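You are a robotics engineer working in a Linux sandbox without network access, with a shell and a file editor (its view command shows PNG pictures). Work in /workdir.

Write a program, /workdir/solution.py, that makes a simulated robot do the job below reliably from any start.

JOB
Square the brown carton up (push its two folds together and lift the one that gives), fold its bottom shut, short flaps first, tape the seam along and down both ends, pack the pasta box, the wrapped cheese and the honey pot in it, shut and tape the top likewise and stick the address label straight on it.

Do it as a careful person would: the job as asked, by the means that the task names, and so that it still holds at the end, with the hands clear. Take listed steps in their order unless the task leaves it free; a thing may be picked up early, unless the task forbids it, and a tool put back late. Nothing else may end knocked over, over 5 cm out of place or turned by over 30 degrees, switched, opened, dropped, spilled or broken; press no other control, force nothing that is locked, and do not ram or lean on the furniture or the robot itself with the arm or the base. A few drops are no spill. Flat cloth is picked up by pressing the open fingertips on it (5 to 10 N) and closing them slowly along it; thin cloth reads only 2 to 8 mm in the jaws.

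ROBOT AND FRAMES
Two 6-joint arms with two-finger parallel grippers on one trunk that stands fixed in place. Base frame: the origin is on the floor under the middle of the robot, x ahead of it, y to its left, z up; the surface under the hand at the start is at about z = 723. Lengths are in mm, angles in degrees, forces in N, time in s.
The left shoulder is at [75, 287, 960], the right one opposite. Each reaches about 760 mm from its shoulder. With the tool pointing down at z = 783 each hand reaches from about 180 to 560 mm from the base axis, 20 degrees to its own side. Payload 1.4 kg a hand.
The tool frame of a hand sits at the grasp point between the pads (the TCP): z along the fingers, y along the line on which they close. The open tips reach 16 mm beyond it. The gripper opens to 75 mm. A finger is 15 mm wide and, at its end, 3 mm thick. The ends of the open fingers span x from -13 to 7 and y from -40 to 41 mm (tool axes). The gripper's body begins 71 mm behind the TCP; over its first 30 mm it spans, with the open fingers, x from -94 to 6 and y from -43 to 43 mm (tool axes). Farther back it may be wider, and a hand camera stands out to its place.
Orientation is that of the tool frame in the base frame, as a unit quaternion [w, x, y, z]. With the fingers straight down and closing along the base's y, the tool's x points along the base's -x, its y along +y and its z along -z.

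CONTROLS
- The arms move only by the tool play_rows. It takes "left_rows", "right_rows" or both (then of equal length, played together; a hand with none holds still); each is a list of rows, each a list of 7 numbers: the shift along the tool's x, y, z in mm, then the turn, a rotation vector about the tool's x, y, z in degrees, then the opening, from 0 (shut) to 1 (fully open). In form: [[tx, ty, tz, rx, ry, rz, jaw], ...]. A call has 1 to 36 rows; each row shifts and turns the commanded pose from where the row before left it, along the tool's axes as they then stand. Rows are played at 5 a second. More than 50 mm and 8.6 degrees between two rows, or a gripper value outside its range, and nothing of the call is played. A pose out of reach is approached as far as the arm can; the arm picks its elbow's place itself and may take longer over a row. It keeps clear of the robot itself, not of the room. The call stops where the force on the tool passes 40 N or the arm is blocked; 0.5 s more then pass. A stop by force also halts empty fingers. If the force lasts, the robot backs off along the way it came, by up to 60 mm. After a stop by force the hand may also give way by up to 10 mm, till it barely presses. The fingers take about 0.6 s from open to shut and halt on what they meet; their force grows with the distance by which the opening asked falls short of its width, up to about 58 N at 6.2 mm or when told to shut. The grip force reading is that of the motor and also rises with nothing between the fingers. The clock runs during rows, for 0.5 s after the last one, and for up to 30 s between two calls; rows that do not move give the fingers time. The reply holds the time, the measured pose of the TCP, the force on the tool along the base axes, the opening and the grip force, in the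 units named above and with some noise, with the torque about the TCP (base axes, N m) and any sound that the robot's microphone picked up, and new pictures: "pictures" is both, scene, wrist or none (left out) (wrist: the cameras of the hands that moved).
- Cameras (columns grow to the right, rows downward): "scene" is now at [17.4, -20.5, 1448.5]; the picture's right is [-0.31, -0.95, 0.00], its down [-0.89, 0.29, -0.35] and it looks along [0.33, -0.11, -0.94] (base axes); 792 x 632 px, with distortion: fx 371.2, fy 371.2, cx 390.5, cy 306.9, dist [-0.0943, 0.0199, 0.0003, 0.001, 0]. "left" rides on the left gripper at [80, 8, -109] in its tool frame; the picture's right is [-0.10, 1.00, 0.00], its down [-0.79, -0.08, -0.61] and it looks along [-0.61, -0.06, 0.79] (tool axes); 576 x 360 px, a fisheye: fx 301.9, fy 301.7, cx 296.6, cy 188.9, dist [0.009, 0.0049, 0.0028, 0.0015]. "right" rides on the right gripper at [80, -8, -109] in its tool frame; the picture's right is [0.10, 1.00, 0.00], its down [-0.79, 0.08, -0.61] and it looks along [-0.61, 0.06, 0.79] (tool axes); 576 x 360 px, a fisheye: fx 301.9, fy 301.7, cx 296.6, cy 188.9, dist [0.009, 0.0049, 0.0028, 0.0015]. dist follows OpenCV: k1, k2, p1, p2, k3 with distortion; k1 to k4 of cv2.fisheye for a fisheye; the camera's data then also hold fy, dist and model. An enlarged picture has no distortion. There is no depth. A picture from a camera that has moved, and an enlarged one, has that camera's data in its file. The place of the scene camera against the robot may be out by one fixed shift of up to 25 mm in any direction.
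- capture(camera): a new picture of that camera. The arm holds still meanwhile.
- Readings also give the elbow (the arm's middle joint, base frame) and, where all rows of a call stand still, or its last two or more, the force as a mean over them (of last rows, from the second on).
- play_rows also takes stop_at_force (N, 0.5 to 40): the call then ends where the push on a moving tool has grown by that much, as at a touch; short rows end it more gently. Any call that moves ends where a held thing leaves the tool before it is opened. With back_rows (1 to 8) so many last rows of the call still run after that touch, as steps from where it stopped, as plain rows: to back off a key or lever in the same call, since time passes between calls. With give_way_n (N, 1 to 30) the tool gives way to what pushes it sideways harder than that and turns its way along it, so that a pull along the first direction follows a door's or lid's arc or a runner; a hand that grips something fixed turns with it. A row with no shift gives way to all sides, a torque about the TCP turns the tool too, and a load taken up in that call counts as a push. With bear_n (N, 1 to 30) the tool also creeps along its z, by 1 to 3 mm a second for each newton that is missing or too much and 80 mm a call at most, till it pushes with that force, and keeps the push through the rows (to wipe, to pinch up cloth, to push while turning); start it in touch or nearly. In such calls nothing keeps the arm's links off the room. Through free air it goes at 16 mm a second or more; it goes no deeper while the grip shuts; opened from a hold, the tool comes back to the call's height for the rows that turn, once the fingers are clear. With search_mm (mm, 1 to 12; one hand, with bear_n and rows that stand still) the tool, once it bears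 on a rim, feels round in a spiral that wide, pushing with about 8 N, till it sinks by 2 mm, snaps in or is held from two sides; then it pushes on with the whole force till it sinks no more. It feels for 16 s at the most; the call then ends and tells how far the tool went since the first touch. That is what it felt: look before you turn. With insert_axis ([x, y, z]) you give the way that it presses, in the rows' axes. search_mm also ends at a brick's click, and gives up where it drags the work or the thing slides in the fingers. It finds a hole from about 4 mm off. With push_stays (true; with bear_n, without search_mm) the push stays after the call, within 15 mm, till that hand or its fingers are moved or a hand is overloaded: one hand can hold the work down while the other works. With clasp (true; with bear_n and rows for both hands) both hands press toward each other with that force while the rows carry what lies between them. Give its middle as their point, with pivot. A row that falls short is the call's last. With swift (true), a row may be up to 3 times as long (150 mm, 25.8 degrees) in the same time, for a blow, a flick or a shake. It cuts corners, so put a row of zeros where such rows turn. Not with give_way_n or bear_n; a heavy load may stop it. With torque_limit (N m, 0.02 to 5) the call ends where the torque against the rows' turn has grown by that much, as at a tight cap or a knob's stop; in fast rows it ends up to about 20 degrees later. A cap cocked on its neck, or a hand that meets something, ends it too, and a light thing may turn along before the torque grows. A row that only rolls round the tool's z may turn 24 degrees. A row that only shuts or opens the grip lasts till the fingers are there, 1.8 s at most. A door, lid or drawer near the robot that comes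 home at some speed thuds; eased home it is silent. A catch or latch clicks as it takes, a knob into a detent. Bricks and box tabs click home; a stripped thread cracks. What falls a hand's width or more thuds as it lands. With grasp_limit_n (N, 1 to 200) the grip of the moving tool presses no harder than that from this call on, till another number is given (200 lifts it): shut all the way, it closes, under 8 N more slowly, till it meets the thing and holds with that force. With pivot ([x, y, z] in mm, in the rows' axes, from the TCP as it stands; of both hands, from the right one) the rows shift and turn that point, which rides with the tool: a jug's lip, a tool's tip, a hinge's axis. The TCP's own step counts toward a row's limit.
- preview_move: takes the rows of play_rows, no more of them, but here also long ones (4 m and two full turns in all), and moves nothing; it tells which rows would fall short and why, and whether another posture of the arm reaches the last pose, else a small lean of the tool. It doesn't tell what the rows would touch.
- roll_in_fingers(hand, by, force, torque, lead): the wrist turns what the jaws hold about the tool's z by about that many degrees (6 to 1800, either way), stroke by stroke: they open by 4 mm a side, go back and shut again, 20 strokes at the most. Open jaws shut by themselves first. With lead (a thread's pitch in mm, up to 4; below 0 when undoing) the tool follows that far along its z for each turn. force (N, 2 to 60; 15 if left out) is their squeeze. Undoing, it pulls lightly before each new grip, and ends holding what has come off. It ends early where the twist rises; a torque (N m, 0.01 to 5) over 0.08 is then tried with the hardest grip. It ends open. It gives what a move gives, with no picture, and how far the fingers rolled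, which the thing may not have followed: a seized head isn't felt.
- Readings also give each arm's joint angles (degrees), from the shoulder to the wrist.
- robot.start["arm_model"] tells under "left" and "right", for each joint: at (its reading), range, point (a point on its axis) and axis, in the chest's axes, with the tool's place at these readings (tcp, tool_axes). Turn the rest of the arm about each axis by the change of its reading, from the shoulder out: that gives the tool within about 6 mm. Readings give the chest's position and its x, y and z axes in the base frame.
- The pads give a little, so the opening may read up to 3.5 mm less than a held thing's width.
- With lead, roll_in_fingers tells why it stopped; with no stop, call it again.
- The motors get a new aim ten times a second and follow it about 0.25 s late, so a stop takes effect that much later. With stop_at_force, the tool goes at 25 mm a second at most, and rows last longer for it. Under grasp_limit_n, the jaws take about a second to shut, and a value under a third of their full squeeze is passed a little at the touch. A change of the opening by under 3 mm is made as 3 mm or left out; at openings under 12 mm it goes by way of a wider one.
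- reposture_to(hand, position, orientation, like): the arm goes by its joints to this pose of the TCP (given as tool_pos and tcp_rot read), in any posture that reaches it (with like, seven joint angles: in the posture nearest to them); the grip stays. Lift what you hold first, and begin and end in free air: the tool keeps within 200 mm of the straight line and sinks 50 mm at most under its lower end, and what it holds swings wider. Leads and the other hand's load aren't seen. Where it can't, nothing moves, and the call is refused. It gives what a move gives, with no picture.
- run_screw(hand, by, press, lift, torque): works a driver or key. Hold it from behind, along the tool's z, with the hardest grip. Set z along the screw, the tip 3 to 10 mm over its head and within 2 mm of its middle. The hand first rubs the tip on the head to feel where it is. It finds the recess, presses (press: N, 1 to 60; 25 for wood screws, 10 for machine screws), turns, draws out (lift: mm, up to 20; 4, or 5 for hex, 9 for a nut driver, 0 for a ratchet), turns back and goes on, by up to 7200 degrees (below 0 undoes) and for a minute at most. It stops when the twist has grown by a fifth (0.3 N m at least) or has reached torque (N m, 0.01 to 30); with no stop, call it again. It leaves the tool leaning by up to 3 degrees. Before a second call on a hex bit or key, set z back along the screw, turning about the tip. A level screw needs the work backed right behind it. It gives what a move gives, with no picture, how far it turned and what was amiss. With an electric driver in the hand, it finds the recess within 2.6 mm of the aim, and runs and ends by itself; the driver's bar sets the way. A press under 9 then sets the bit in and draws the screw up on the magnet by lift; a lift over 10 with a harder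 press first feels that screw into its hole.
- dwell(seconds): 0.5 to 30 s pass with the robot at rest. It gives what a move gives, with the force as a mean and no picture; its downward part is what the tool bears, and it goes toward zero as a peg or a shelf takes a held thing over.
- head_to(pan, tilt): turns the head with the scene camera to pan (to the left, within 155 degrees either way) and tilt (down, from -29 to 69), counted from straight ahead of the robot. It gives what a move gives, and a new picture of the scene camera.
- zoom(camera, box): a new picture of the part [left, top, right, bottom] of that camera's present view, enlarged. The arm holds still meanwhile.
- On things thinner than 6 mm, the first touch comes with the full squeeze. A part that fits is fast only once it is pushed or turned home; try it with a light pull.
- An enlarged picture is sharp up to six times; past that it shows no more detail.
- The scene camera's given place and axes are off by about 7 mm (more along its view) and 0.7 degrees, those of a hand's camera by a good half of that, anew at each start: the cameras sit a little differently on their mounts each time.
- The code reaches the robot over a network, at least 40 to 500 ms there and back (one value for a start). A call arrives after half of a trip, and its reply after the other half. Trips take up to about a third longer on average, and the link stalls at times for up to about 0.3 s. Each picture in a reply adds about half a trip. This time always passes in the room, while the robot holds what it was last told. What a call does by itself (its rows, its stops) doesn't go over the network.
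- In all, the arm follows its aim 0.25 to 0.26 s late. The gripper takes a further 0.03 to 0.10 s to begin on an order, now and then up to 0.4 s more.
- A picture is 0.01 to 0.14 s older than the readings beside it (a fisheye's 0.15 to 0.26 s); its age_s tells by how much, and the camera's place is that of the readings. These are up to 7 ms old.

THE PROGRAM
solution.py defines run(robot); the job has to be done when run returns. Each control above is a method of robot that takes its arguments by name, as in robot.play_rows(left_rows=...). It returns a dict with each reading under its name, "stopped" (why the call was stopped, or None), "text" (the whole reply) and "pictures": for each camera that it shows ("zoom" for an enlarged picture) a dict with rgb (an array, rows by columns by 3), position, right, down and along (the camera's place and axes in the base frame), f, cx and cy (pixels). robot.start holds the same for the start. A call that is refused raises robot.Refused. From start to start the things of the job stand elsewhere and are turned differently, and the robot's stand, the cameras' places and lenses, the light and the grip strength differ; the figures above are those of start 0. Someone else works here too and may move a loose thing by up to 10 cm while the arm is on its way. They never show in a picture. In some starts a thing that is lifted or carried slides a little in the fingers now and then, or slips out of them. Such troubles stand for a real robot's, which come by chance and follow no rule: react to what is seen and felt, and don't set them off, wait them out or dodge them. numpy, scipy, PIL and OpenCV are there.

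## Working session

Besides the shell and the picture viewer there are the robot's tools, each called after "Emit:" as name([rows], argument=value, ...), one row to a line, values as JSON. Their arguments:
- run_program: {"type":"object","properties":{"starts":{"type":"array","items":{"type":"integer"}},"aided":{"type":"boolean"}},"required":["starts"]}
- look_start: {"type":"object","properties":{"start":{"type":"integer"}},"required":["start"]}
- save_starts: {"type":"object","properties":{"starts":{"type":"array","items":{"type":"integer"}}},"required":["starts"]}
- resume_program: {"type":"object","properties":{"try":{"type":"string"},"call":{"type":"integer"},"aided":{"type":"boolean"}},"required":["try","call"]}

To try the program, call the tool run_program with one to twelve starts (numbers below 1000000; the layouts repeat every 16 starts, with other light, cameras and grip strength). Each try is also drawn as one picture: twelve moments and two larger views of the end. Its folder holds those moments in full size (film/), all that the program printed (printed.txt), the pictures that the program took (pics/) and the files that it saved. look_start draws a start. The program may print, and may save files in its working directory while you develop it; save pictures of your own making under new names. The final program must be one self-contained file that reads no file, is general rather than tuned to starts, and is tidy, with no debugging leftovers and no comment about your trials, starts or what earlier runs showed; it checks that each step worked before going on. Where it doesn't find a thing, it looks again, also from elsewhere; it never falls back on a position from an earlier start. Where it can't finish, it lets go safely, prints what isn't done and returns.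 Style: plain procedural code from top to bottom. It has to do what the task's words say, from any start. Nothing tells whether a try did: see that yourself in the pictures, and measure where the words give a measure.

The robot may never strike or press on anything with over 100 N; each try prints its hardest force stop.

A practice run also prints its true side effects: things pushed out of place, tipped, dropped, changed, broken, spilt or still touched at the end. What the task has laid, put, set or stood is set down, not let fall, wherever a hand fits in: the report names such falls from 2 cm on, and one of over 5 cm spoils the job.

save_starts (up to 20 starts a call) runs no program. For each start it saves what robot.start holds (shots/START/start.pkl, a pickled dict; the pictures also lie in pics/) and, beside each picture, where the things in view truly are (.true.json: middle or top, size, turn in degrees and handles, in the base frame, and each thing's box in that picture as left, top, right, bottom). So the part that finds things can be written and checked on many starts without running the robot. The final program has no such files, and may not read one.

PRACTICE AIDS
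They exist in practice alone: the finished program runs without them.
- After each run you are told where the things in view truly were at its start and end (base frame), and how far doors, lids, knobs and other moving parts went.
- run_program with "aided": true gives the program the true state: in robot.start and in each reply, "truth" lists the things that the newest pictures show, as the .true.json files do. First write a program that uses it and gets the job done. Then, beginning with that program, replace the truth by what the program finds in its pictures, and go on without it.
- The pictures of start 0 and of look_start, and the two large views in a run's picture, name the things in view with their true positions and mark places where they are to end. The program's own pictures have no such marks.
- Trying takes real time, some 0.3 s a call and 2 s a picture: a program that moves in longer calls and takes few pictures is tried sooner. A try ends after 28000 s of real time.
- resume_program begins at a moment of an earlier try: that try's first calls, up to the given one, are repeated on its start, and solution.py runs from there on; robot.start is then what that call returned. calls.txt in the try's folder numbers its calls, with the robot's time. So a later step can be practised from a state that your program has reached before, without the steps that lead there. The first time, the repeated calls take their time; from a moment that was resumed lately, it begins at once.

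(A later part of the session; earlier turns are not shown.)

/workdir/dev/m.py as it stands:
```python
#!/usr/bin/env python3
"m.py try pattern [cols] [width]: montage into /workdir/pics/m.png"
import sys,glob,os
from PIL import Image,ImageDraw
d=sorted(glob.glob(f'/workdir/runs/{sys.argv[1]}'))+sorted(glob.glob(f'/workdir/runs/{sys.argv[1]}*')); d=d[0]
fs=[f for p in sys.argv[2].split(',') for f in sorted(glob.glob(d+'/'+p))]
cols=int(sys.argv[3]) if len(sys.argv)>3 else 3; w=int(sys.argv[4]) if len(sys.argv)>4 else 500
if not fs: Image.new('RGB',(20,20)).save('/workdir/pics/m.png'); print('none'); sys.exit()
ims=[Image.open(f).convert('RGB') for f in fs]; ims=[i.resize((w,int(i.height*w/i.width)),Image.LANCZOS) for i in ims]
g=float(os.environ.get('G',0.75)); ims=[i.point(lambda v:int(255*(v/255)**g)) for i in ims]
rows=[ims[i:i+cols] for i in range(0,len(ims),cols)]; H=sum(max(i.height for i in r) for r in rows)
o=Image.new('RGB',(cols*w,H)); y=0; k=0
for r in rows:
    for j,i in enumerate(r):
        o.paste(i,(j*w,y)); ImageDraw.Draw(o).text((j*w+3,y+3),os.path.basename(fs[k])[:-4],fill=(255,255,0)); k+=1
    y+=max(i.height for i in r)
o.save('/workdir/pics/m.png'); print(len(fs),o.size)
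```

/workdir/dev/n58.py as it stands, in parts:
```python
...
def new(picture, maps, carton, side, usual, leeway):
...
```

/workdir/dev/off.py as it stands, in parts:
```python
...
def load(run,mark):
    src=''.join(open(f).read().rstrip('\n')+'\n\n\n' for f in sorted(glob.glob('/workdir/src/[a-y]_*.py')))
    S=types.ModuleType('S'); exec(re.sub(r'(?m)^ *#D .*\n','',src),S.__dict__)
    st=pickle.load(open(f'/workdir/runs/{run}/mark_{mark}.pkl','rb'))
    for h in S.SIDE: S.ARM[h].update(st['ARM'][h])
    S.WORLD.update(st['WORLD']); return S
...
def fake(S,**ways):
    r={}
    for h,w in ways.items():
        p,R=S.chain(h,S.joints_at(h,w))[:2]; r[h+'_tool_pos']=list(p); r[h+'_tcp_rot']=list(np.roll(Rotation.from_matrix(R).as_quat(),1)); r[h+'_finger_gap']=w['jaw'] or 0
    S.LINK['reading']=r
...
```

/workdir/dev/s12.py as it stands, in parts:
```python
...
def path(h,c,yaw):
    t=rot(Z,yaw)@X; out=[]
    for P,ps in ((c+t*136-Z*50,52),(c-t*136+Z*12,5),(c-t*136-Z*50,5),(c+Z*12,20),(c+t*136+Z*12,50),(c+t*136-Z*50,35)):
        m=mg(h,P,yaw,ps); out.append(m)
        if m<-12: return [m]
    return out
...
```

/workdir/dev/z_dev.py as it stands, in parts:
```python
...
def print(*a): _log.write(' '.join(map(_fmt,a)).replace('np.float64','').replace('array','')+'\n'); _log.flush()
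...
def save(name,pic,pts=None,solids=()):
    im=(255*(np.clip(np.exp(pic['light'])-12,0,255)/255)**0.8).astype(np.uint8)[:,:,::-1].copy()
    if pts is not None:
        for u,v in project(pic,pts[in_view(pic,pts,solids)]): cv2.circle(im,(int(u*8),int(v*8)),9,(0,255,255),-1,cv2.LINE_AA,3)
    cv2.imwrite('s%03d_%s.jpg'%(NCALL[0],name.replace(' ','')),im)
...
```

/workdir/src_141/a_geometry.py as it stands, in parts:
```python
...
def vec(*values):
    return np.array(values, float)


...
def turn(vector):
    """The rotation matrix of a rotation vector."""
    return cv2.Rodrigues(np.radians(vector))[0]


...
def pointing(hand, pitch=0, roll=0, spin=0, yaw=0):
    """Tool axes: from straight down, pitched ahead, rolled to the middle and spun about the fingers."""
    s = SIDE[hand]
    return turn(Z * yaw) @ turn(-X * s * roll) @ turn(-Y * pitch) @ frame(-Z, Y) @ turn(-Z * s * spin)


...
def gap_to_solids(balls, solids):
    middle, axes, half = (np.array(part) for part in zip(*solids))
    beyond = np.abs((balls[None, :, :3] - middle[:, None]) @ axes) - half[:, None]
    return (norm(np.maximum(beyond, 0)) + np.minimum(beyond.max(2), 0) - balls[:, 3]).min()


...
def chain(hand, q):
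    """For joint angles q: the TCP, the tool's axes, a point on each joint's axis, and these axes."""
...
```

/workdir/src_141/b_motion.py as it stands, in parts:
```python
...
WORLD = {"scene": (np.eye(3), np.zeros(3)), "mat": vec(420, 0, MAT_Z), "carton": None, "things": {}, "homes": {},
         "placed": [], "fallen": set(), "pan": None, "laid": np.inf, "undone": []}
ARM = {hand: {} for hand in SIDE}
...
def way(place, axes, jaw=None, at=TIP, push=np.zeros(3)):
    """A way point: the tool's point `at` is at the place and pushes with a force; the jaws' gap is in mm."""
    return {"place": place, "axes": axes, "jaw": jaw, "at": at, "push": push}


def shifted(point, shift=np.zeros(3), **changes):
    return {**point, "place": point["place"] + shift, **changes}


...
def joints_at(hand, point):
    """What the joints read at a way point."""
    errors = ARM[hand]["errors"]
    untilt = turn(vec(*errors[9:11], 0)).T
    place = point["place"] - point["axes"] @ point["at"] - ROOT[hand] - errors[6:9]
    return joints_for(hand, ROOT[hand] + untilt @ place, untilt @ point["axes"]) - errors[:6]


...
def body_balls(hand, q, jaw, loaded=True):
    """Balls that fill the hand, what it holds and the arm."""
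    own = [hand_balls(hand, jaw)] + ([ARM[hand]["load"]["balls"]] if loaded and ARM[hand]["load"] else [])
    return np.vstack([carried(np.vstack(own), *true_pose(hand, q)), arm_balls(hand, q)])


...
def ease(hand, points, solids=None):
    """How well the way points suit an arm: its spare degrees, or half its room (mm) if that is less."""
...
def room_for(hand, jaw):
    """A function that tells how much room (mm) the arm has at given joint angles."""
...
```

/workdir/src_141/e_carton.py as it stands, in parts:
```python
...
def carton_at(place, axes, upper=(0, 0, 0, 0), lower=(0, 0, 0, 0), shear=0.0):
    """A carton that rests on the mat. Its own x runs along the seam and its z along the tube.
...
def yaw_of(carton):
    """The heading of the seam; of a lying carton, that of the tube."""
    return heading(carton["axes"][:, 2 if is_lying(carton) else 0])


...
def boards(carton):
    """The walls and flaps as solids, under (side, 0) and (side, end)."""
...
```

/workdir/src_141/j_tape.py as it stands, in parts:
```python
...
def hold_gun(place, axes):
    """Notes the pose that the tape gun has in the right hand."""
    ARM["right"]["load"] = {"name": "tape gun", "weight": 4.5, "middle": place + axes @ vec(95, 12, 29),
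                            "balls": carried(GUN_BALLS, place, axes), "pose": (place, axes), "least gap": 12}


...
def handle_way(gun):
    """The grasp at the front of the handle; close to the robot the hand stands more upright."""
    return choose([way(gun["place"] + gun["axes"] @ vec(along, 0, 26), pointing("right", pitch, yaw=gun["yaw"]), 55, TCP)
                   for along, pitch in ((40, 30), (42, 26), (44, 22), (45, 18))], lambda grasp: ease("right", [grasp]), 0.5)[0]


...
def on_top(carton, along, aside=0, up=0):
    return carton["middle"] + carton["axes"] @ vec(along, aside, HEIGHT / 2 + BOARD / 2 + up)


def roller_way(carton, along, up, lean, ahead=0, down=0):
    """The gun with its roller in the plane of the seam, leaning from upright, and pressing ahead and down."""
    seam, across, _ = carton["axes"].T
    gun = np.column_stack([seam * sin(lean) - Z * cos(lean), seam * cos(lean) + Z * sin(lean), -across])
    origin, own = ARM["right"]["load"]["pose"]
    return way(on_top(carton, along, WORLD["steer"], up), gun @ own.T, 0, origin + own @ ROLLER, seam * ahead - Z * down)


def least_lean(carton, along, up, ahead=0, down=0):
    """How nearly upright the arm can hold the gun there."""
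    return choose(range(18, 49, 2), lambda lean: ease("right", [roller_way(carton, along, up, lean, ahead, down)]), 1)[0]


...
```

```bash
cd /workdir; cat src/k_flip.py src/m_top.py; grep -h "track" runs/13[368]*/log.txt | awk -F'|' '{print $2}' | head -60 | cut -c1-40 | tr '\n' ';'
```

```text
# ---------------------------------------------------------------- turning the carton over

def fork_ways(grip, yaw, pitch, squeeze=0, out=0):
    """Both open hands on the carton's long walls, each with the tip of its outer finger; grip lies between these tips."""
    ways = {}
    for hand, s in SIDE.items():
        outward, axes = s * turn(Z * yaw) @ Y, turn(Z * yaw) @ turn(-Y * pitch) @ pointing(hand, 0, 30)
        ways[hand] = way(grip + outward * ((WIDTH + BOARD) / 2 + out), axes, JAW_SPAN, vec(0, s * JAW_SPAN / 2, 16), -squeeze * outward)
    return ways


def move_forks(*steps, **options):
    move({hand: [fork_ways(*step)[hand] for step in steps] for hand in SIDE}, **options)


def stand_on_end(carton):
    """Lifts the carton by its near end, so that it swings down between the fingertips, and sets it on its far end."""
    yaw, seam = yaw_of(carton), carton["axes"][:, 0]
    grip = carton["middle"] - 95 * seam
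    end = moved(carton, vec(510, np.clip(grip[1], -20, 40)), turn(Y * 90) @ turn(-Z * yaw))
    down = end["middle"] + 95 * Z
    for hand, point in fork_ways(grip - 30 * seam + 95 * Z, yaw, 45, 0, 45).items():
        travel(hand, point, rest=0)
    check_place()
    move_forks((grip - 15 * seam + 30 * Z, yaw, 58, 0, 26), (grip, yaw, 62, 0, 22), (grip, yaw, 62, 0, 8), mm=14, rest=0.6)
    settle(*SIDE, within=2)
    move_forks((grip, yaw, 62, 12), mm=6, rest=0.4)
    #D tell('fork', off('left'), off('right'))
    arc = [down + vec(reach - 131, 0, np.sqrt(255 ** 2 - reach ** 2) - 219) for reach in (15, 50, 80, 105, 131)]
    move_forks((arc[0] + 18 * Z, yaw, 45, 12), (arc[0] + 18 * Z, 0, 12, 12), mm=10, deg=3, rest=0.6)
    #D tell('air', off('left'), off('right'))
    move_forks(*[(place, 0, 15, 12) for place in arc], mm=7, rest=0.4)
    #D tell('down', off('left'), off('right'))
    move_forks((down, 0, 15), (down, 0, 15, 0, 20), mm=6)
    move_forks((down + vec(-15, 0, 55), 0, 23, 0, 25), (down + vec(-80, 0, 75), 0, 25, 0, 110))
    return end


def set_upright(place, yaw, leeway=1.0):
    """Brings the carton, however it lies, to stand at a place with its open end up and its seam at a heading."""
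    for _ in range(8):
        carton = WORLD["carton"]
        if is_lying(carton):
            stand_on_far_end(place, yaw)
        elif is_shut(carton):
            look_at_carton(stand_on_end(carton), flaps=1, or_else=[carton], anyhow=True)
        elif norm((carton["middle"] - place)[:2]) > 12 * leeway or abs(yaw_of(carton) - yaw) > 3.5 * leeway:
            swing_round(place, yaw)
            leeway *= 1.25
        else:
            return
    raise Trouble("the carton does not get to its place")


def taping_spot():
    """The place and heading at which the carton is shut: there the arm can hold the tape gun nearly upright at its far end."""
    x, y, _ = WORLD["mat"]
    place = vec(np.clip(x - 88, 406, 422), np.clip(y + 45, -25, 30), 0)
    return place, 13.5 + place[1] / 12


def stand_up():
    """Stands the carton up, bottom uppermost, with a short flap toward each hand."""
    x, y, _ = WORLD["mat"]
    set_upright(vec(np.clip(x - 50, 420, 440), np.clip(0, y - 80, y + 80), 0), 90, 3.5)


def turn_over():
    """Turns the carton from its open flaps onto its taped bottom, by way of its far end."""
    set_upright(*taping_spot())
# ---------------------------------------------------------------- shutting the top

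def fold_near_flap():
    """The near flap has room in front of the goods to be folded far in, so that it stays down."""
    def finger(hand, side, angle):
        radius = np.interp(angle, (-20, 25, 60, 120, 150), (64, 58, 60, 58, 54))
        axes = pointing(hand, np.interp(angle, (110, 155), (14, 8)), 8, 0, yaw_of(WORLD["carton"]))
        return flap_way(WORLD["carton"], side, angle, radius, axes, np.interp(angle, (-10, 40), (0, 4)))

    for _ in range(3):
        before = WORLD["carton"]["upper"]
        crease({"right": NEAR}, finger, 158, 22)
        if look_at_carton({**WORLD["carton"], "upper": vec(before[FAR], 90, *before[2:])}, flaps=(5, 35, 6, 6))["upper"][NEAR] > 82:
            return
    raise Trouble("the near flap does not stay down")


def top_finger(hand, side, angle):
    if side != FAR:
        return long_finger(hand, side, angle)
    axes = pointing(hand, np.interp(angle, (-10, 90), (42, 18)), np.interp(angle, (20, 80), (22, 10)), 0, yaw_of(WORLD["carton"]))
    return flap_way(WORLD["carton"], side, angle, np.interp(angle, (-20, 40), (70, 58)), axes, np.interp(angle, (-10, 40), (0, 4)), -33)


def fold_top():
    """The goods keep the far flap from being folded far in, so one hand holds it down till a long flap lies on it."""
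    if WORLD["carton"]["upper"][NEAR] < 82:
        fold_near_flap()
    for _ in range(3):
        reach_flaps({"right": FAR, "left": LEFT}, top_finger)
        fold_flaps({"right": FAR}, top_finger, 96)
        wait(8)
        fold_flaps({"left": LEFT}, top_finger, 90)
        move({"right": [aim("right", 25 * Z, push=0 * Z), shifted(top_finger("right", FAR, 30), 60 * Z - 50 * X, push=0 * Z)]}, mm=15)
        crease({"right": RIGHT}, top_finger, 90, 18)
        leave_flaps({"left": LEFT}, top_finger)
        if look_at_carton({**WORLD["carton"], "upper": vec(88, 92, 52, 52)}, flaps=(8, 3, 22, 22))["upper"][2:].min() > 42:
            return
    raise Trouble("the top flaps do not fold")
 [407.  26. 855.] 12 [403.  26. 854.] ya; [523.  53. 855.] 16 [518.  54. 854.] ya; [525.  48. 855.] 16 [520.  48. 854.] ya; [404.  32. 776.] 14 [400.  31. 776.] ya; [404.  31. 776.] 14 [400.  30. 776.] ya; [404.  31. 776.] 14 [400.  30. 776.] ya; [404.  31. 776.] 14 [400.  30. 776.] ya; [513.  58. 776.] 15 [507.  58. 776.] ya; [512.  57. 776.] 15 [507.  58. 776.] ya; [403. -33. 855.] 7 [399. -32. 854.] yaw; [522. -16. 855.] 11 [516. -18. 854.] ya; [529. -20. 855.] 11 [518. -24. 854.] ya; [406. -22. 776.] 11 [402. -23. 776.] ya; [406. -22. 776.] 11 [402. -24. 776.] ya; [406. -22. 776.] 11 [402. -24. 776.] ya; [406. -22. 776.] 12 [402. -24. 776.] ya; [510.  -1. 776.] 14 [505.  -4. 776.] ya; [509.  -1. 776.] 14 [505.  -4. 776.] ya; [401. -26. 855.] 8 [393. -28. 854.] yaw; [525.  -7. 855.] 11 [518. -10. 854.] ya; [530.  -8. 855.] 10 [518. -14. 854.] ya; [417.  25. 855.] 12 [415.  24. 854.] ya; [525.  49. 855.] 16 [522.  48. 854.] ya; [527.  40. 855.] 15 [524.  39. 854.] ya; [421.  28. 776.] 14 [419.  26. 776.] ya; [421.  28. 776.] 14 [420.  28. 776.] ya; [422.  27. 776.] 14 [420.  26. 776.]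 ya; [422.  27. 776.] 14 [420.  26. 776.] ya; [422.  22. 855.] 12 [420.  28. 854.] ya; [522.  42. 855.] 14 [522.  50. 854.] ya; [523.  39. 855.] 14 [524.  46. 854.] ya; [420.  29. 776.] 16 [420.  34. 776.] ya; [422.  27. 776.] 15 [422.  32. 776.] ya; [422.  27. 776.] 15 [422.  32. 776.] ya; [404. -24. 855.] 9 [396. -25. 854.] yaw; [525.  -4. 855.] 12 [516.  -4. 854.] ya; [526. -11. 855.] 12 [518. -11. 854.] ya; [408. -23. 776.] 12 [399. -23. 776.] ya; [408. -22. 776.] 12 [399. -23. 776.] ya; [404.  22. 855.] 13 [400.  22. 854.] ya; [523.  49. 855.] 14 [518.  50. 854.] ya; [525.  43. 855.] 14 [519.  46. 854.] ya; [410.  22. 855.] 11 [410.  26. 854.] ya; [523.  46. 855.] 15 [522.  48. 854.] ya; [525.  42. 855.] 15 [524.  44. 854.] ya; [405.  32. 776.] 12 [406.  34. 776.] ya; [401. -36. 855.] 7 [396. -36. 854.] yaw; [525. -17. 855.] 12 [520. -18. 854.] ya; [527. -23. 855.] 12 [520. -24. 854.] ya; [407. -22. 776.] 11 [402. -23. 776.] ya; [408. -22. 776.] 11 [403. -23. 776.] ya; [408. -23. 776.] 11 [404. -24. 776.] ya; [405.  24. 855.] 12 [408.  23. 854.] ya; [521.  49. 855.] 16 [523.  47. 854.] ya; [522.  45. 855.] 16 [524.  42. 854.] ya; [408.  27. 776.] 15 [414.  24. 776.] ya; [408.  26. 776.] 15 [414.  24. 776.] ya; [409.  26. 776.] 15 [414.  24. 776.] ya; [409.  26. 776.] 15 [414.  23. 776.] ya; [406.  22. 855.] 13 [401.  22. 854.] ya;
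```

```bash
cd /workdir; cat > /tmp/r1.py <<'E'
import sys; sys.path.insert(0,'dev')
from off import *
S=load('138_start17','fold_bottom')
c0=S.WORLD['carton']; print(c0['middle'],S.yaw_of(c0), S.ARM['left']['errors'])
for x,y,yaw in [(403,20,13),(410,20,13),(420,20,13),(430,20,13),(420,20,5),(410,20,5),(420,40,13),(410,0,0),(420,0,0),(410,20,-5)]:
    c=S.carton_at(S.vec(x,y,c0['middle'][2]),S.turn(S.Z*yaw),S.SHUT,c0['lower']); c={**c,'middle':S.vec(x,y,c0['middle'][2])}
    seam=c['axes'][:,0]
    out=[]
    for pitch,roll,spin,aside,depth in [(30,0,-90,0,75),(22,0,-90,0,65),(15,0,-90,0,55),(30,15,-90,0,75),(30,30,-90,0,75),(22,20,-90,0,65),(20,30,-60,0,65),(20,30,-30,0,65),(15,30,0,0,65)]:
        st=S.way(S.on_top(c,-S.LENGTH/2-S.BOARD/2,aside,-depth),S.pointing('left',pitch,roll,spin,yaw),0)
        a=S.shifted(st,-16*seam)
        g=S.gap_to_solids(S.body_balls('left',S.joints_at('left',st),0),list(S.boards(c).values()))
        out.append('%5.1f/%3.0f'%(S.ease('left',[a,S.shifted(st,20*seam,push=7*seam)]),g))
    print(x,y,yaw,*out)
c=S.carton_at(S.vec(403,20,c0['middle'][2]),S.turn(S.Z*13),S.SHUT,c0['lower'])
st=S.way(S.on_top(c,-S.LENGTH/2-S.BOARD/2-16,0,-75),S.pointing('left',30,0,-90,13),0); print(st['place'],S.joints_at('left',st),S.chain('left',S.joints_at('left',st))[2])
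E
python3 /tmp/r1.py
```

```text
[400.1 -27.  854.5] 8.290656095759516 [-0.5  0.8 -0.  -1.8 -0.   0.3 -2.9 -0.6 -0.3  0.3 -0.9  4.2  3.5 -8.2  0.2  0.  -0.1]
403 20 13  14.9/ -4  23.2/ -5  29.8/ -6  13.0/ -4   7.6/ -4  20.6/ -5  10.3/-10  12.3/-13  24.3/-13
410 20 13  17.8/ -4  26.3/ -5  32.0/ -6  15.9/ -4   9.1/ -4  23.1/ -5  10.4/-10  12.2/-13  24.8/-13
420 20 13  22.2/ -4  30.2/ -5  31.8/ -6  20.3/ -4  11.8/ -4  27.0/ -5  11.3/-10  12.2/-13  24.8/-13
430 20 13  26.7/ -4  34.3/ -5  31.5/ -6  24.5/ -4  15.2/ -4  31.2/ -5  13.2/-10  12.2/-13  24.8/-13
420 20 5  19.7/ -4  28.1/ -5  34.7/ -6  18.7/ -4  16.5/ -4  26.0/ -5  13.6/-10  12.1/-13  24.8/-13
410 20 5  15.5/ -4  24.1/ -5  30.6/ -6  14.4/ -4  12.6/ -4  22.2/ -5  11.5/-10  12.1/-13  24.8/-13
420 40 13  22.1/ -4  30.1/ -5  34.3/ -6  20.3/ -4  11.7/ -4  26.9/ -5  11.2/-10  12.1/-13  24.7/-13
410 0 0  14.5/ -4  23.4/ -5  30.2/ -6  14.3/ -4  13.0/ -4  22.4/ -5  13.7/-10  12.1/-13  24.9/-13
420 0 0  18.5/ -4  27.5/ -5  34.3/ -6  18.7/ -4  17.3/ -4  26.3/ -5  16.5/-10  12.2/-13  24.9/-13
410 20 -5  11.9/ -4  21.8/ -5  29.2/ -6  14.8/ -4  14.1/ -4  23.0/ -5  16.9/-10  11.9/-13  24.9/-13
[266.6 -11.5 832.5] [ 71.1  32.9  97.3  47.3 118.8  -7.5] [[  60.   300.   960. ]
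 [  66.5  281.1  960. ]
 [ 112.8  145.4 1181.7]
 [ 185.8  -68.4 1069.7]
 [ 186.8  -71.5  995.7]
 [ 186.8  -71.5  995.7]]
```

```bash
cd /workdir; grep -H "force on the tool" runs/1[1-4][0-9]_*/printed.txt | sed 's/runs.//; s/.printed.txt//; s/(the readings.*//; s/the force on the tool passed its limit//' | cut -c1-150; grep -l "push_under_roller" runs/1[0-4]*/log.txt | head; grep -h -A3 "TROUBLE\|Traceback" runs/1[1-3]*/log.txt | grep -i "push_under\|patch_strip" | head; python3 dev/m.py 142_start500024 'pics/180_zoom.png,pics/203_zoom.png,pics/207_zoom.png' 3 520
```

```text
123_start173:Trouble while taping its top: stopped in row 11 (left hand):  at 42 N 
123_start173:Trouble while taping its top: stopped in row 4 (left hand):  at 44 N 
123_start192:Trouble while taping its bottom: stopped in row 14 (left hand):  at 44 N 
123_start192:Trouble while taping its bottom: stopped in row 3 (left hand):  at 42 N 
123_start192:Trouble while taping its bottom: stopped in row 5 (left hand):  at 42 N 
123_start192:Trouble while taping its bottom: stopped in row 4 (left hand):  at 42 N 
139_start240:Trouble while squaring the carton up: stopped in row 3 (right hand):  at 40 N 
141_start213:Trouble while taping its top: stopped in row 14 (left hand):  at 40 N 
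141_start225:Trouble while squaring the carton up: stopped in row 8 (left hand):  at 40 N 
142_start500014:Trouble while taping its bottom: stopped in row 36 (left hand):  at 43 N 
3 (1560, 414)
```

View /workdir/pics/m.png

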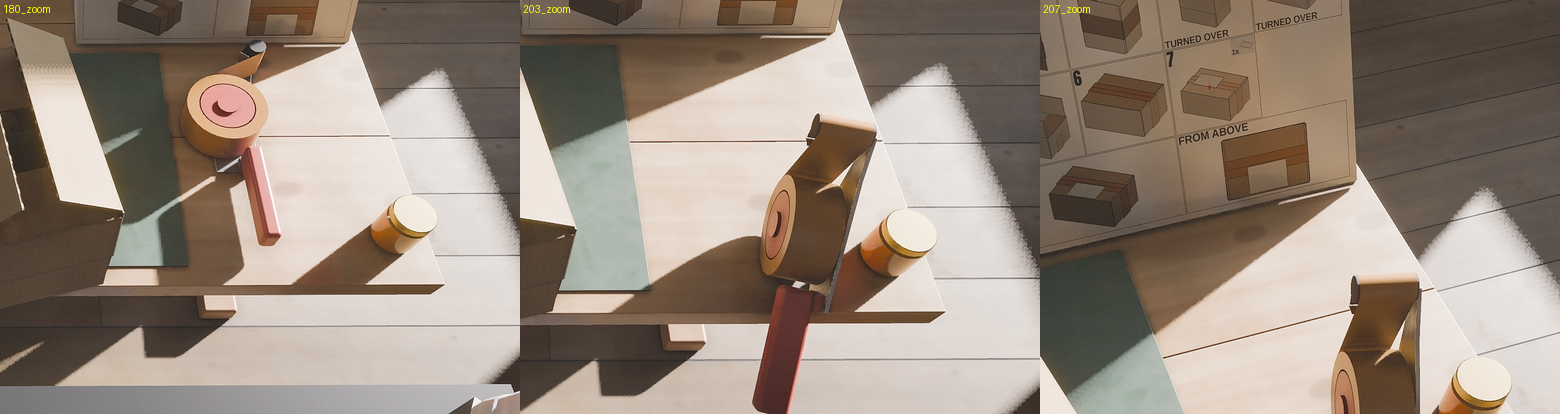

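```bash
cd /workdir; cat dev/z_dev.py | head -120; cat dev/xd.py; cat dev/mk.py
```

```text
# ================================================================ dev hooks
import pickle, time, traceback
np.set_printoptions(precision=1,suppress=True,linewidth=220)
_log=open('log.txt','w')
def _fmt(x): return '%.1f'%x if isinstance(x,(float,np.floating)) else str(x)
def print(*a): _log.write(' '.join(map(_fmt,a)).replace('np.float64','').replace('array','')+'\n'); _log.flush()
TRUTH={}; NCALL=[0]; SHOTS=[0]
_call=call
def call(name,**k):
    try: r=_call(name,**k)
    except Trouble as e: print('  REFUSED',NCALL[0],str(e)[:200]); raise
    NCALL[0]+=1
    for e in r.get('truth') or []: TRUTH[e['name'].replace('brown carton ','')]=e
    t=[l for l in r['text'].split('\n') if not l.startswith(('clock','stops so','left_','right_','chest','head','pictures','left joints','right joints','truth','heard: rip'))]
    if name=='play_rows' and t and 'as much as was asked' not in t[0]: print('  TEXT',NCALL[0],' | '.join(t)[:160])
    return r
def T(n,k='centre'): return vec(*TRUTH[n][k])
def refresh(): call('capture',camera='scene')
def angles():
    g=lambda k:f"{TRUTH[k]['now']:.0f}" if k in TRUTH else '?'
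    return 'wall '+g('left wall')+' B '+' '.join(g(f'{a} bottom flap') for a in('left','right','front','back'))+' T '+' '.join(g(f'{a} top flap') for a in('left','right','front','back'))
def true_carton():
    try:
        P=[T(f'{k} {e} flap','pivot') for k in('front','back') for e in('bottom','top')]; a=T('front bottom flap','axis')
        return '%s yaw %.0f'%(np.mean(P,0).round(),wrapped(heading(a),180))
    except KeyError: return '?'
def tell(tag,*a):
    if TRUTH: refresh()
    print(' ',tag,'#%d'%NCALL[0],*a,'|',true_carton(),angles())
def force(h): return vec(*LINK['reading'][h+'_ft_force']).round()
def off(h): return (where(h,aim(h)['at'])-aim(h)['place']).round()
def save(name,pic,pts=None,solids=()):
    im=(255*(np.clip(np.exp(pic['light'])-12,0,255)/255)**0.8).astype(np.uint8)[:,:,::-1].copy()
    if pts is not None:
        for u,v in project(pic,pts[in_view(pic,pts,solids)]): cv2.circle(im,(int(u*8),int(v*8)),9,(0,255,255),-1,cv2.LINE_AA,3)
    cv2.imwrite('s%03d_%s.jpg'%(NCALL[0],name.replace(' ','')),im)
def shot(name,place=None,half=260):
    save(name,scene_picture(place if place is not None else WORLD['carton']['middle'] if WORLD['carton'] else WORLD['mat'],half))
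def stash(name,**d):
    if 'picture' in d: d['picture']={k:v for k,v in d['picture'].items() if k not in('light','slopes')}
    pickle.dump(dict(d,truth=dict(TRUTH),call=NCALL[0]),open('d%03d_%s.pkl'%(NCALL[0],name.replace(' ','')),'wb'))
def mark(name):
    call('dwell',seconds=0.5)
    W={k:({a:b for a,b in v.items() if a not in('light','slopes')} if k=='view' else v) for k,v in WORLD.items()}
    pickle.dump(dict(ARM=ARM,WORLD=W,heard=LINK['heard'],T=TRUTH,n=NCALL[0],name=name,clock=LINK['reading']['clock']),open(f'mark_{name}.pkl','wb'))
    print('MARK',name,NCALL[0],'t',round(LINK['reading']['clock']),time.strftime('%H:%M'))
def run(robot):
    begin(robot); steps=[s for s in STEPS]
    names=[s[1].__name__ for s in steps]; names[5]='tape_bottom'; names[9]='tape_top'; first=0
    if STATES:
        seen={e['name'].replace('brown carton ',''):e for e in robot.start.get('truth') or []}
        STATE=min(STATES,key=lambda s:abs(s['clock']-robot.start['clock'])+sum(norm(vec(*e['centre'])-vec(*s['T'][n]['centre'])) for n,e in seen.items() if 'centre' in e and 'centre' in s['T'].get(n,{})))
        print('FROM',STATE['name'],STATE['n'])
        for h in SIDE: ARM[h].update(STATE['ARM'][h])
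        WORLD.update(STATE['WORLD']); LINK['heard']=STATE['heard']; TRUTH.update(STATE['T']); NCALL[0]=STATE['n']
        if STATE['name'] in names: first=names.index(STATE['name'])+1
    todo=[(n,globals()[n]) for n in PLAN] if PLAN else list(zip(names,[s[1] for s in steps]))[first:]
    try:
        for name,step in todo:
            if not carry_out(name,step): print('FAILED',name,NCALL[0]); break
            mark(name)
            if name==LAST: break
        else: print('END')
    except Exception: print('CRASH',traceback.format_exc()[-700:])
    if not KEEP_HEAD: call('head_to',pan=150,tilt=0)
NAMES={'tape gun':'red tape gun','label':'address label'}
def seen_thing(name,t,n=1):
    e=TRUTH.get(NAMES.get(name,name)); d='?'
    if e: d='%s %.0f'%((t['place']-vec(*(e['handles'][0] if 'gun' in name else e['centre'])))[:2].round(),wrapped(t['yaw']-e['yaw']-(90 if name=='label' else 0),180)*(name!='honey pot'))
    print('  saw',name[:7],n,t['place'][:2].round(),round(t['yaw']),'err',d,'%.2f %.2f'%(t['share'],t['colour']),t['count'])
def seen_carton(picture,guess,c,near,far,shear,flaps):
    e=carton_edges(c,bent_creases(c)); save('carton',picture,e[0],e[2]); stash('carton',picture=picture,guess=guess,found=c,shear=shear,flaps=flaps)
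    print('  carton #%d'%NCALL[0],c['middle'].round(),'yaw %.0f sh %.0f'%(yaw_of(c),c['shear']),c['upper'].round(),'%.2f %.2f c%.2f'%(near['share'],far['share'],credit(picture,{**c,'share':1})),'|',true_carton(),angles())
def true_grasp():
    if 'red tape gun' not in TRUTH: return ''
    refresh(); e=TRUTH['red tape gun']; p,R=pose_of('right'); a,b=vec(*e['handles'][0]),vec(*e['centre'])
    return 'true',R.T@(a-p),R.T@(b-a)
def truly_in(name):
    try:
        P=[T(f'{k} {e} flap','pivot') for k in('front','back') for e in('bottom','top')]; yaw=wrapped(heading(T('front bottom flap','axis')),180); e=TRUTH[name]
        return 'true',((vec(*e['centre'])-np.mean(P,0))@turn(Z*yaw)).round(),round(wrapped(e['yaw']-yaw,180)),e.get('tilt')
    except KeyError: return '?'

def roller(tag,*a):
    c=WORLD['carton']; t='?'
    if TRUTH:
        refresh(); e=TRUTH['red tape gun']; H=vec(*e['handles'][0]); d=unit(vec(*e['centre'])-H); G=pose_of('right')[1]@ARM['right']['load']['pose'][1]
        G=Rotation.from_rotvec(np.cross(G@unit(vec(93.4,17.5,0)),d)).as_matrix()@G; R=H+G@vec(235,-34,0)
        P=[T(f'{k} {e} flap','pivot') for k in('front','back') for e in('bottom','top')]; yaw=wrapped(heading(T('front bottom flap','axis')),180)
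        t=((R-np.mean(P,0))@turn(Z*yaw)-53*Z).round(); t='%s L%.0f'%(t,np.degrees(np.arccos(-G[2,0])))
    print(' ',tag,'#%d'%NCALL[0],*a,'read',roller_at(c).round(),'L%.0f'%np.degrees(np.arccos(-(pose_of('right')[1]@ARM['right']['load']['pose'][1])[2,0])),'true',t,'rip',heard('rip'),heard('snap'),'|',true_carton(),angles()[5:])

def far_end():
    c=WORLD['carton']; P=on_top(c,124,0,-25); best=None
    for d in (150,120):
      for az in (30,45,60):
        for el in (20,35,50):
          for sp in range(-180,180,30):
            v=turn(Z*(yaw_of(c)+az))@vec(cos(el),0,sin(el))
            for tilt in (0,25):
              w=way(P+v*d,frame(-v,Z)@turn(Z*sp)@turn(Y*(38-tilt)),0,vec(80,8,-109)); e=ease('left',[w],obstacles())
              if e>6 and (best is None or (cos(az)*cos(el),e)>best[0]): best=((cos(az)*cos(el),e),w)
    if best: travel('left',best[1],rest=1); save('far',hand_picture('left')); park()
def lab(tag):
    e='?'
    if TRUTH: refresh(); e=TRUTH['address label']; e=truly_in('address label'),e['foot_top_z']
    print(' ',tag,'#%d'%NCALL[0],e,'gap',read_gap('left'),read_gap('right'),off('left'),off('right'),force('right')); shot(tag,where('left')+40*X,110)
def held(name,tag):
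    if not TRUTH: return
    h=GOODS[name]['hand']; pic=hand_picture(h); refresh(); e=TRUTH[name]; p,R=pose_of(h); L=ARM[h]['load']
    save(tag,pic); stash(tag+name[:3],picture=pic,rgb=(np.exp(pic['light'])-12).clip(0,255).astype(np.uint8),load=L,pose=(p,R))
    print('  held',tag,'#%d'%NCALL[0],'in hand',(R.T@(vec(*e['centre'])-p)).round(),'model',L['middle'].round(),'tilt',e.get('tilt'),off(h),read_gap(h),truly_in(name))
def troubled(step,e):
    print('RETRY',step.__name__,NCALL[0],str(e)[:110])
    try: tell('fail',off('left'),off('right'),force('left'),force('right')); shot('fail')
    except Exception: pass

# forced drops
_play=play; CARRY={}; DICE=[]
def play(paths,rest=0,**o):
    for h,pts in list(paths.items()):
        L=ARM[h]['load']
        if L and L['name'] in GOODS and CARRY.get(L['name'],0)>=0:
            if not DICE: DICE.append(np.random.default_rng(int(abs(LINK['robot'].start['right_tool_pos'][0]*10))+SEED))
            n=L['name']; k=CARRY.setdefault(n,int(DICE[0].integers(14,72)) if n in DROP else 10**6)
            if k<len(pts):
                pts=pts+pts[-1:]*max(0,k+14-len(pts)); pts=[{**p,'jaw':72} if k<=i<k+4 else p for i,p in enumerate(pts)][:k+4]; pts+=[{**pts[-1],'jaw':0}]*10
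                q=joints_at(h,pts[k]); print('DROP',n,NCALL[0],true_pose(h,q)[0].round()); paths={h:pts}; CARRY[n]=-1
            else: CARRY[n]=k-len(pts)
    return _play(paths,rest,**o)
_carry_out=carry_out
def carry_out(what,step):
    if what!='pack': return _carry_out(what,step)
    for _ in range(3):
        if _carry_out(what,step): return True
        n=[n for n in GOODS if n not in WORLD['placed']][0]; print('GIVEN UP',n,truly_in(n)); WORLD['placed'].append(n)
    return len(WORLD['placed'])==3
_troubled=troubled
def troubled(step,e):
    _troubled(step,e)
    if step.__name__=='pack': print('   goods',*[f'{n[:3]} {truly_in(n)[1:]} z{TRUTH[n]["centre"][2]:.0f}' for n in GOODS if n in TRUTH and truly_in(n)!='?'])
_find_thing=find_thing
def find_thing(name,*a):
    if name in WORLD['fallen'] and name in GOODS:
        park(); p=scene_picture(WORLD['mat']+ZONES[name][0]*0.7,480); stash('table'+name[:3],picture=p,rgb=(np.exp(p['light'])-12).clip(0,255).astype(np.uint8),carton=WORLD['carton']); save('table',p)
    t=_find_thing(name,*a)
    if name in WORLD['fallen']: print('   as',t['shape'])
    return t
SEED=0; DROP=list(GOODS)
#!/usr/bin/env python3
"mk.py [final] [last=step] [from=try:mark] [plan=a,b] [with=file]: builds solution.py"
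import sys,glob,pickle,base64,re
o=dict(a.split('=') if '=' in a else (a,1) for a in sys.argv[1:])
src=''.join(open(f).read().rstrip('\n')+'\n\n\n' for f in sorted(glob.glob('/workdir/src/[a-y]_*.py'))).rstrip('\n')+'\n'
if 'final' in o: out=re.sub(r'(?m)^ *#D .*\n','',src)
else:
    out=src.replace('#D ','')+open('/workdir/dev/z_dev.py').read()
    for w in filter(None,o.get('with','').split(',')): out+=open('/workdir/dev/%s.py'%w).read()
    st='None'
    if 'from' in o:
        st=''
        for one in o['from'].split(','):
            t,m=one.split(':'); f=glob.glob(f'/workdir/runs/{t}/mark_{m}.pkl')[0]; raw=open(f,'rb').read(); print(f.split('/')[3],'call',pickle.loads(raw)['n'])
            st+=f'pickle.loads(__import__("base64").b64decode({base64.b64encode(raw)!r})),'
    out+=f"\nSTATES={st}\nLAST={o.get('last')!r}\nPLAN={o['plan'].split(',') if 'plan' in o else None!r}\nKEEP_HEAD={'head' in o}\n"
compile(out,'solution.py','exec'); open('/workdir/solution.py','w').write(out)
import ast,collections,builtins,inspect
final=ast.parse(re.sub(r'(?m)^ *#D .*\n','',src)); tree=ast.parse(out)
for n,c in collections.Counter([f.name for f in final.body if isinstance(f,(ast.FunctionDef,ast.ClassDef))]+[t.id for a in final.body if isinstance(a,ast.Assign) for tt in a.targets for t in ast.walk(tt) if isinstance(t,ast.Name) and isinstance(t.ctx,ast.Store)]).items():
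    if c>1: print('DUPLICATE',n)
defs={f.name:f for f in tree.body if isinstance(f,ast.FunctionDef)}
glob_names=set(dir(builtins))|{n.id for a in tree.body if not isinstance(a,ast.FunctionDef) for n in ast.walk(a) if isinstance(n,ast.Name)}|set(defs)|{(a.asname or a.name) for i in ast.walk(tree) if isinstance(i,(ast.Import,ast.ImportFrom)) for a in i.names}|{c.name for c in tree.body if isinstance(c,ast.ClassDef)}
for f in [f for f in tree.body if isinstance(f,ast.FunctionDef)]:
    local={n.id for n in ast.walk(f) if isinstance(n,ast.Name) and isinstance(n.ctx,ast.Store)}|{n.arg for n in ast.walk(f) if isinstance(n,ast.arg)}|{n.name for n in ast.walk(f) if isinstance(n,(ast.FunctionDef,ast.ExceptHandler)) and n is not f}
    for n in ast.walk(f):
        if isinstance(n,ast.Name) and n.id not in local|glob_names: print('UNKNOWN',f.name,n.id)
        if isinstance(n,ast.Call) and isinstance(n.func,ast.Name) and n.func.id in defs and n.func.id not in local and not any(isinstance(a,ast.Starred) for a in n.args):
            a=defs[n.func.id].args; most=len(a.args); least=most-len(a.defaults); named={k.arg for k in n.keywords}
            if (len(n.args)>most and not a.vararg) or (None not in named and any(x.arg not in named for x in a.args[len(n.args):least])) or (not a.kwarg and named-{None}-{x.arg for x in a.args+a.kwonlyargs}): print('ARITY',f.name,n.func.id,n.lineno)
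```

```bash
cd /workdir; grep -l "tape gun is not to be seen" runs/*/printed.txt runs/*/log.txt 2>/dev/null; ls runs/141_start228/pics | grep png | tail -22 | tr '\n' ' '; awk '$2>1000' runs/141_start213/calls.txt | awk '{printf "%s:%s:%s ", $1,$2,substr($4,1,3)}' | cut -c1-1800; ls runs/141_start213/pics | grep png | tail -70 | sed 's/.png//' | tr '\n' ' '
```

```text
runs/141_start228/printed.txt
runs/142_start500024/printed.txt
runs/102_start12/log.txt
runs/104_start32/log.txt
runs/104_start38/log.txt
259_scene.png 260_zoom.png 261_zoom.png 262_zoom.png 263_scene.png 264_zoom.png 265_zoom.png 266_zoom.png 267_scene.png 270_zoom.png 271_zoom.png 272_zoom.png 273_zoom.png 274_scene.png 275_zoom.png 276_zoom.png 277_zoom.png 278_scene.png 279_zoom.png 280_zoom.png 281_zoom.png 282_scene.png 336:1001.3:pla 337:1009.5:pla 338:1011.9:pla 339:1012.2:zoo 340:1016.5:pla 341:1018.2:pla 342:1020.9:pla 343:1022.6:pla 344:1024.7:pla 345:1026.0:pla 346:1029.0:pla 347:1033.4:pla 348:1039.1:pla 349:1039.5:zoo 350:1041.4:zoo 351:1047.0:pla 352:1047.3:zoo 353:1049.9:pla 354:1051.8:pla 355:1053.8:pla 356:1055.6:pla 357:1057.6:pla 358:1059.5:pla 359:1061.2:pla 360:1084.1:dwe 361:1088.4:pla 362:1093.6:pla 363:1094.0:zoo 364:1101.7:pla 365:1105.4:pla 366:1105.8:zoo 367:1108.4:pla 368:1110.4:pla 369:1112.3:pla 370:1114.2:pla 371:1116.1:pla 372:1125.0:dwe 373:1126.9:pla 374:1128.8:pla 375:1130.6:pla 376:1132.3:pla 377:1134.0:pla 378:1136.9:pla 379:1140.2:pla 380:1140.6:zoo 381:1143.2:pla 382:1145.1:pla 383:1147.0:pla 384:1148.8:pla 385:1150.5:pla 386:1152.2:pla 387:1171.1:dwe 388:1174.2:pla 389:1177.3:pla 390:1181.7:pla 391:1186.6:pla 392:1187.0:zoo 393:1189.2:zoo 394:1190.8:zoo 395:1195.4:pla 396:1195.8:cap 397:1199.0:pla 398:1200.8:pla 399:1203.2:pla 400:1203.8:cap 401:1208.9:pla 402:1209.4:cap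 403:1213.0:pla 404:1213.4:zoo 405:1220.7:pla 406:1222.4:pla 407:1227.1:pla 408:1227.5:zoo 409:1236.4:pla 410:1237.8:pla 411:1240.7:pla 412:1241.0:cap 413:1244.7:pla 414:1246.4:pla 415:1248.1:pla 416:1251.0:pla 417:1252.7:pla 418:1254.3:pla 419:1256.3:pla 420:1258.2:pla 421:1262.3:pla 422:1264.6:pla 423:1266.5:pla 424:1268.4:pla 425:1271.1:pla 426:1276.5:pla 427:1278.6:pla 428:1280.4:pla 429:1283.8:pla 430:1286.1:pla 431:1289.8:pla 432:1291.8:pla 433:1293.8:pla 434:1296.7:pla 435:1305.8:pla 436:1308.5:pla 437:1309.5:rep 438:1317.7:pla 439:1321.2:pla 440:1324.5:pla 441:1326.2:pla 442:1327.7:pla 443:1330.5:pla 444:1333.2:pla 445:1336.1:pla 446:1339.2:pla 447:1340.4:rep 448:1343.7:pla 449:1344.1:zoo 450:1347.1:zoo 451:1347.8:zoo 452:1349.4:zoo 453:1354.0:pla 454:1354.4:cap 455:1357.5:pla 
206_right 208_right 210_zoom 215_zoom 219_right 241_zoom 252_right 253_zoom 281_zoom 282_zoom 286_zoom 297_zoom 300_zoom 311_zoom 314_zoom 322_zoom 323_zoom 324_zoom 326_left 330_left 337_zoom 347_zoom 348_zoom 355_zoom 356_zoom 358_left 361_left 366_zoom 376_zoom 377_zoom 378_zoom 379_zoom 381_right 383_right 389_zoom 400_zoom 401_zoom 403_zoom 415_zoom 418_zoom 432_zoom 445_zoom 446_zoom 447_zoom 449_right 453_right 456_right 458_zoom 462_zoom 466_right 505_zoom 506_zoom 507_zoom 508_zoom 510_right 514_right 516_right 518_zoom 521_right 537_zoom 544_right 545_zoom 572_zoom 573_zoom 574_zoom 575_zoom 577_zoom 585_zoom 605_zoom 606_zoom 
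```

```bash
cd /workdir; cat > /tmp/r2.py <<'E'
import sys; sys.path.insert(0,'dev')
from off import *
import glob,pickle
S=load('138_start17','fold_bottom')
c0=S.WORLD['carton']; gun=S.WORLD['things']['tape gun']
g=S.handle_way(gun); S.hold_gun(g['axes'].T@(gun['place']-g['place']),g['axes'].T@gun['axes']); S.WORLD['steer']=0; S.WORLD['things'].pop('tape gun')
for z in (854.5,776):
  for x,y,yaw in [(403,20,13),(403,-25,9),(430,20,13),(470,20,13)]:
    c={**S.carton_at(S.vec(x,y,z),S.turn(S.Z*yaw),S.SHUT,c0['lower'] if z>800 else S.SHUT),'middle':S.vec(x,y,z)}; S.WORLD['carton']=c
    e=lambda *a:round(S.ease('right',[S.roller_way(c,*a)]))
    out=[e(70,60,46),e(70,12,46,0,13),e(85,60,46),e(85,12,46,0,13),e(45,12,36,0,8),'ll',S.least_lean(c,55,12,0,8),S.least_lean(c,45,12,0,8),'room']
    st=S.way(S.on_top(c,-S.LENGTH/2-S.BOARD/2,0,-min(75,S.on_top(c,0)[2]-S.MAT_Z-55)),S.pointing('left',30,0,-90,yaw),0)
    for r in (S.roller_way(c,45,12,36),S.roller_way(c,55,12,S.least_lean(c,55,12,0,8))):
        S.fake(S,right=r,left=st) if hasattr(S,'fake') else fake(S,right=r,left=st)
        room=S.room_for('left',0)
        out+=[[round(room(S.joints_at('left',S.shifted(st,-b*c['axes'][:,0])))) for b in (16,26,36)]]
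    out+=['ease',[round(S.ease('left',[S.shifted(st,-b*c['axes'][:,0])])) for b in (16,26,36)]]
    print(x,y,z,*out)
E
python3 /tmp/r2.py; ls runs/104_start32/*.jpg runs/104_start38/*.jpg runs/102_start12/*.jpg | grep -i "fail" | tr '\n' ' '; python3 - <<'E'
from PIL import Image
import glob
fs=[]
for r in ('104_start32','104_start38','102_start12','141_start228'):
    z=sorted(glob.glob(f'/workdir/runs/{r}/pics/*_zoom.png')); fs+=[z[-3],z[-2]] if r!='141_start228' else [z[-3],z[-6]]
o=Image.new('RGB',(1560,620))
for i,f in enumerate(fs): o.paste(Image.open(f).convert('RGB').resize((390,310)),(i%4*390,i//4*310))
o.save('/workdir/pics/m.png'); print(fs)
E
```

```text
403 20 854.5 15 10 16 11 11 ll 18 18 room [-21, -26, -30] [-21, -26, -30] ease [15, 11, 8]
403 -25 854.5 17 12 18 13 13 ll 18 18 room [-26, -28, -33] [-26, -28, -33] ease [14, 10, 7]
430 20 854.5 17 12 17 12 13 ll 18 18 room [-7, -12, -17] [-7, -12, -17] ease [27, 22, 18]
470 20 854.5 19 14 19 14 15 ll 18 18 room [3, -1, -4] [3, -1, -4] ease [43, 40, 36]
403 20 776 15 10 16 11 11 ll 18 18 room [-26, -29, -32] [-26, -29, -32] ease [6, 1, -4]
403 -25 776 17 12 18 12 13 ll 18 18 room [-34, -39, -43] [-34, -39, -43] ease [4, -1, -6]
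430 20 776 17 12 17 12 13 ll 18 18 room [-16, -20, -25] [-16, -20, -25] ease [19, 14, 10]
470 20 776 19 14 19 14 15 ll 18 18 room [2, -3, -8] [2, -3, -8] ease [39, 34, 29]
runs/102_start12/s581_fail.jpg runs/102_start12/s599_fail.jpg runs/102_start12/s614_fail.jpg runs/102_start12/s629_fail.jpg runs/104_start32/s1269_fail.jpg runs/104_start32/s185_fail.jpg runs/104_start32/s245_fail.jpg runs/104_start32/s304_fail.jpg runs/104_start32/s364_fail.jpg runs/104_start32/s477_fail.jpg runs/104_start32/s510_fail.jpg runs/104_start32/s761_fail.jpg runs/104_start32/s927_fail.jpg runs/104_start38/s277_fail.jpg runs/104_start38/s294_fail.jpg runs/104_start38/s309_fail.jpg runs/104_start38/s324_fail.jpg runs/104_start38/s339_fail.jpg Traceback (most recent call last):
  File "<stdin>", line 5, in <module>
IndexError: list index out of range
```

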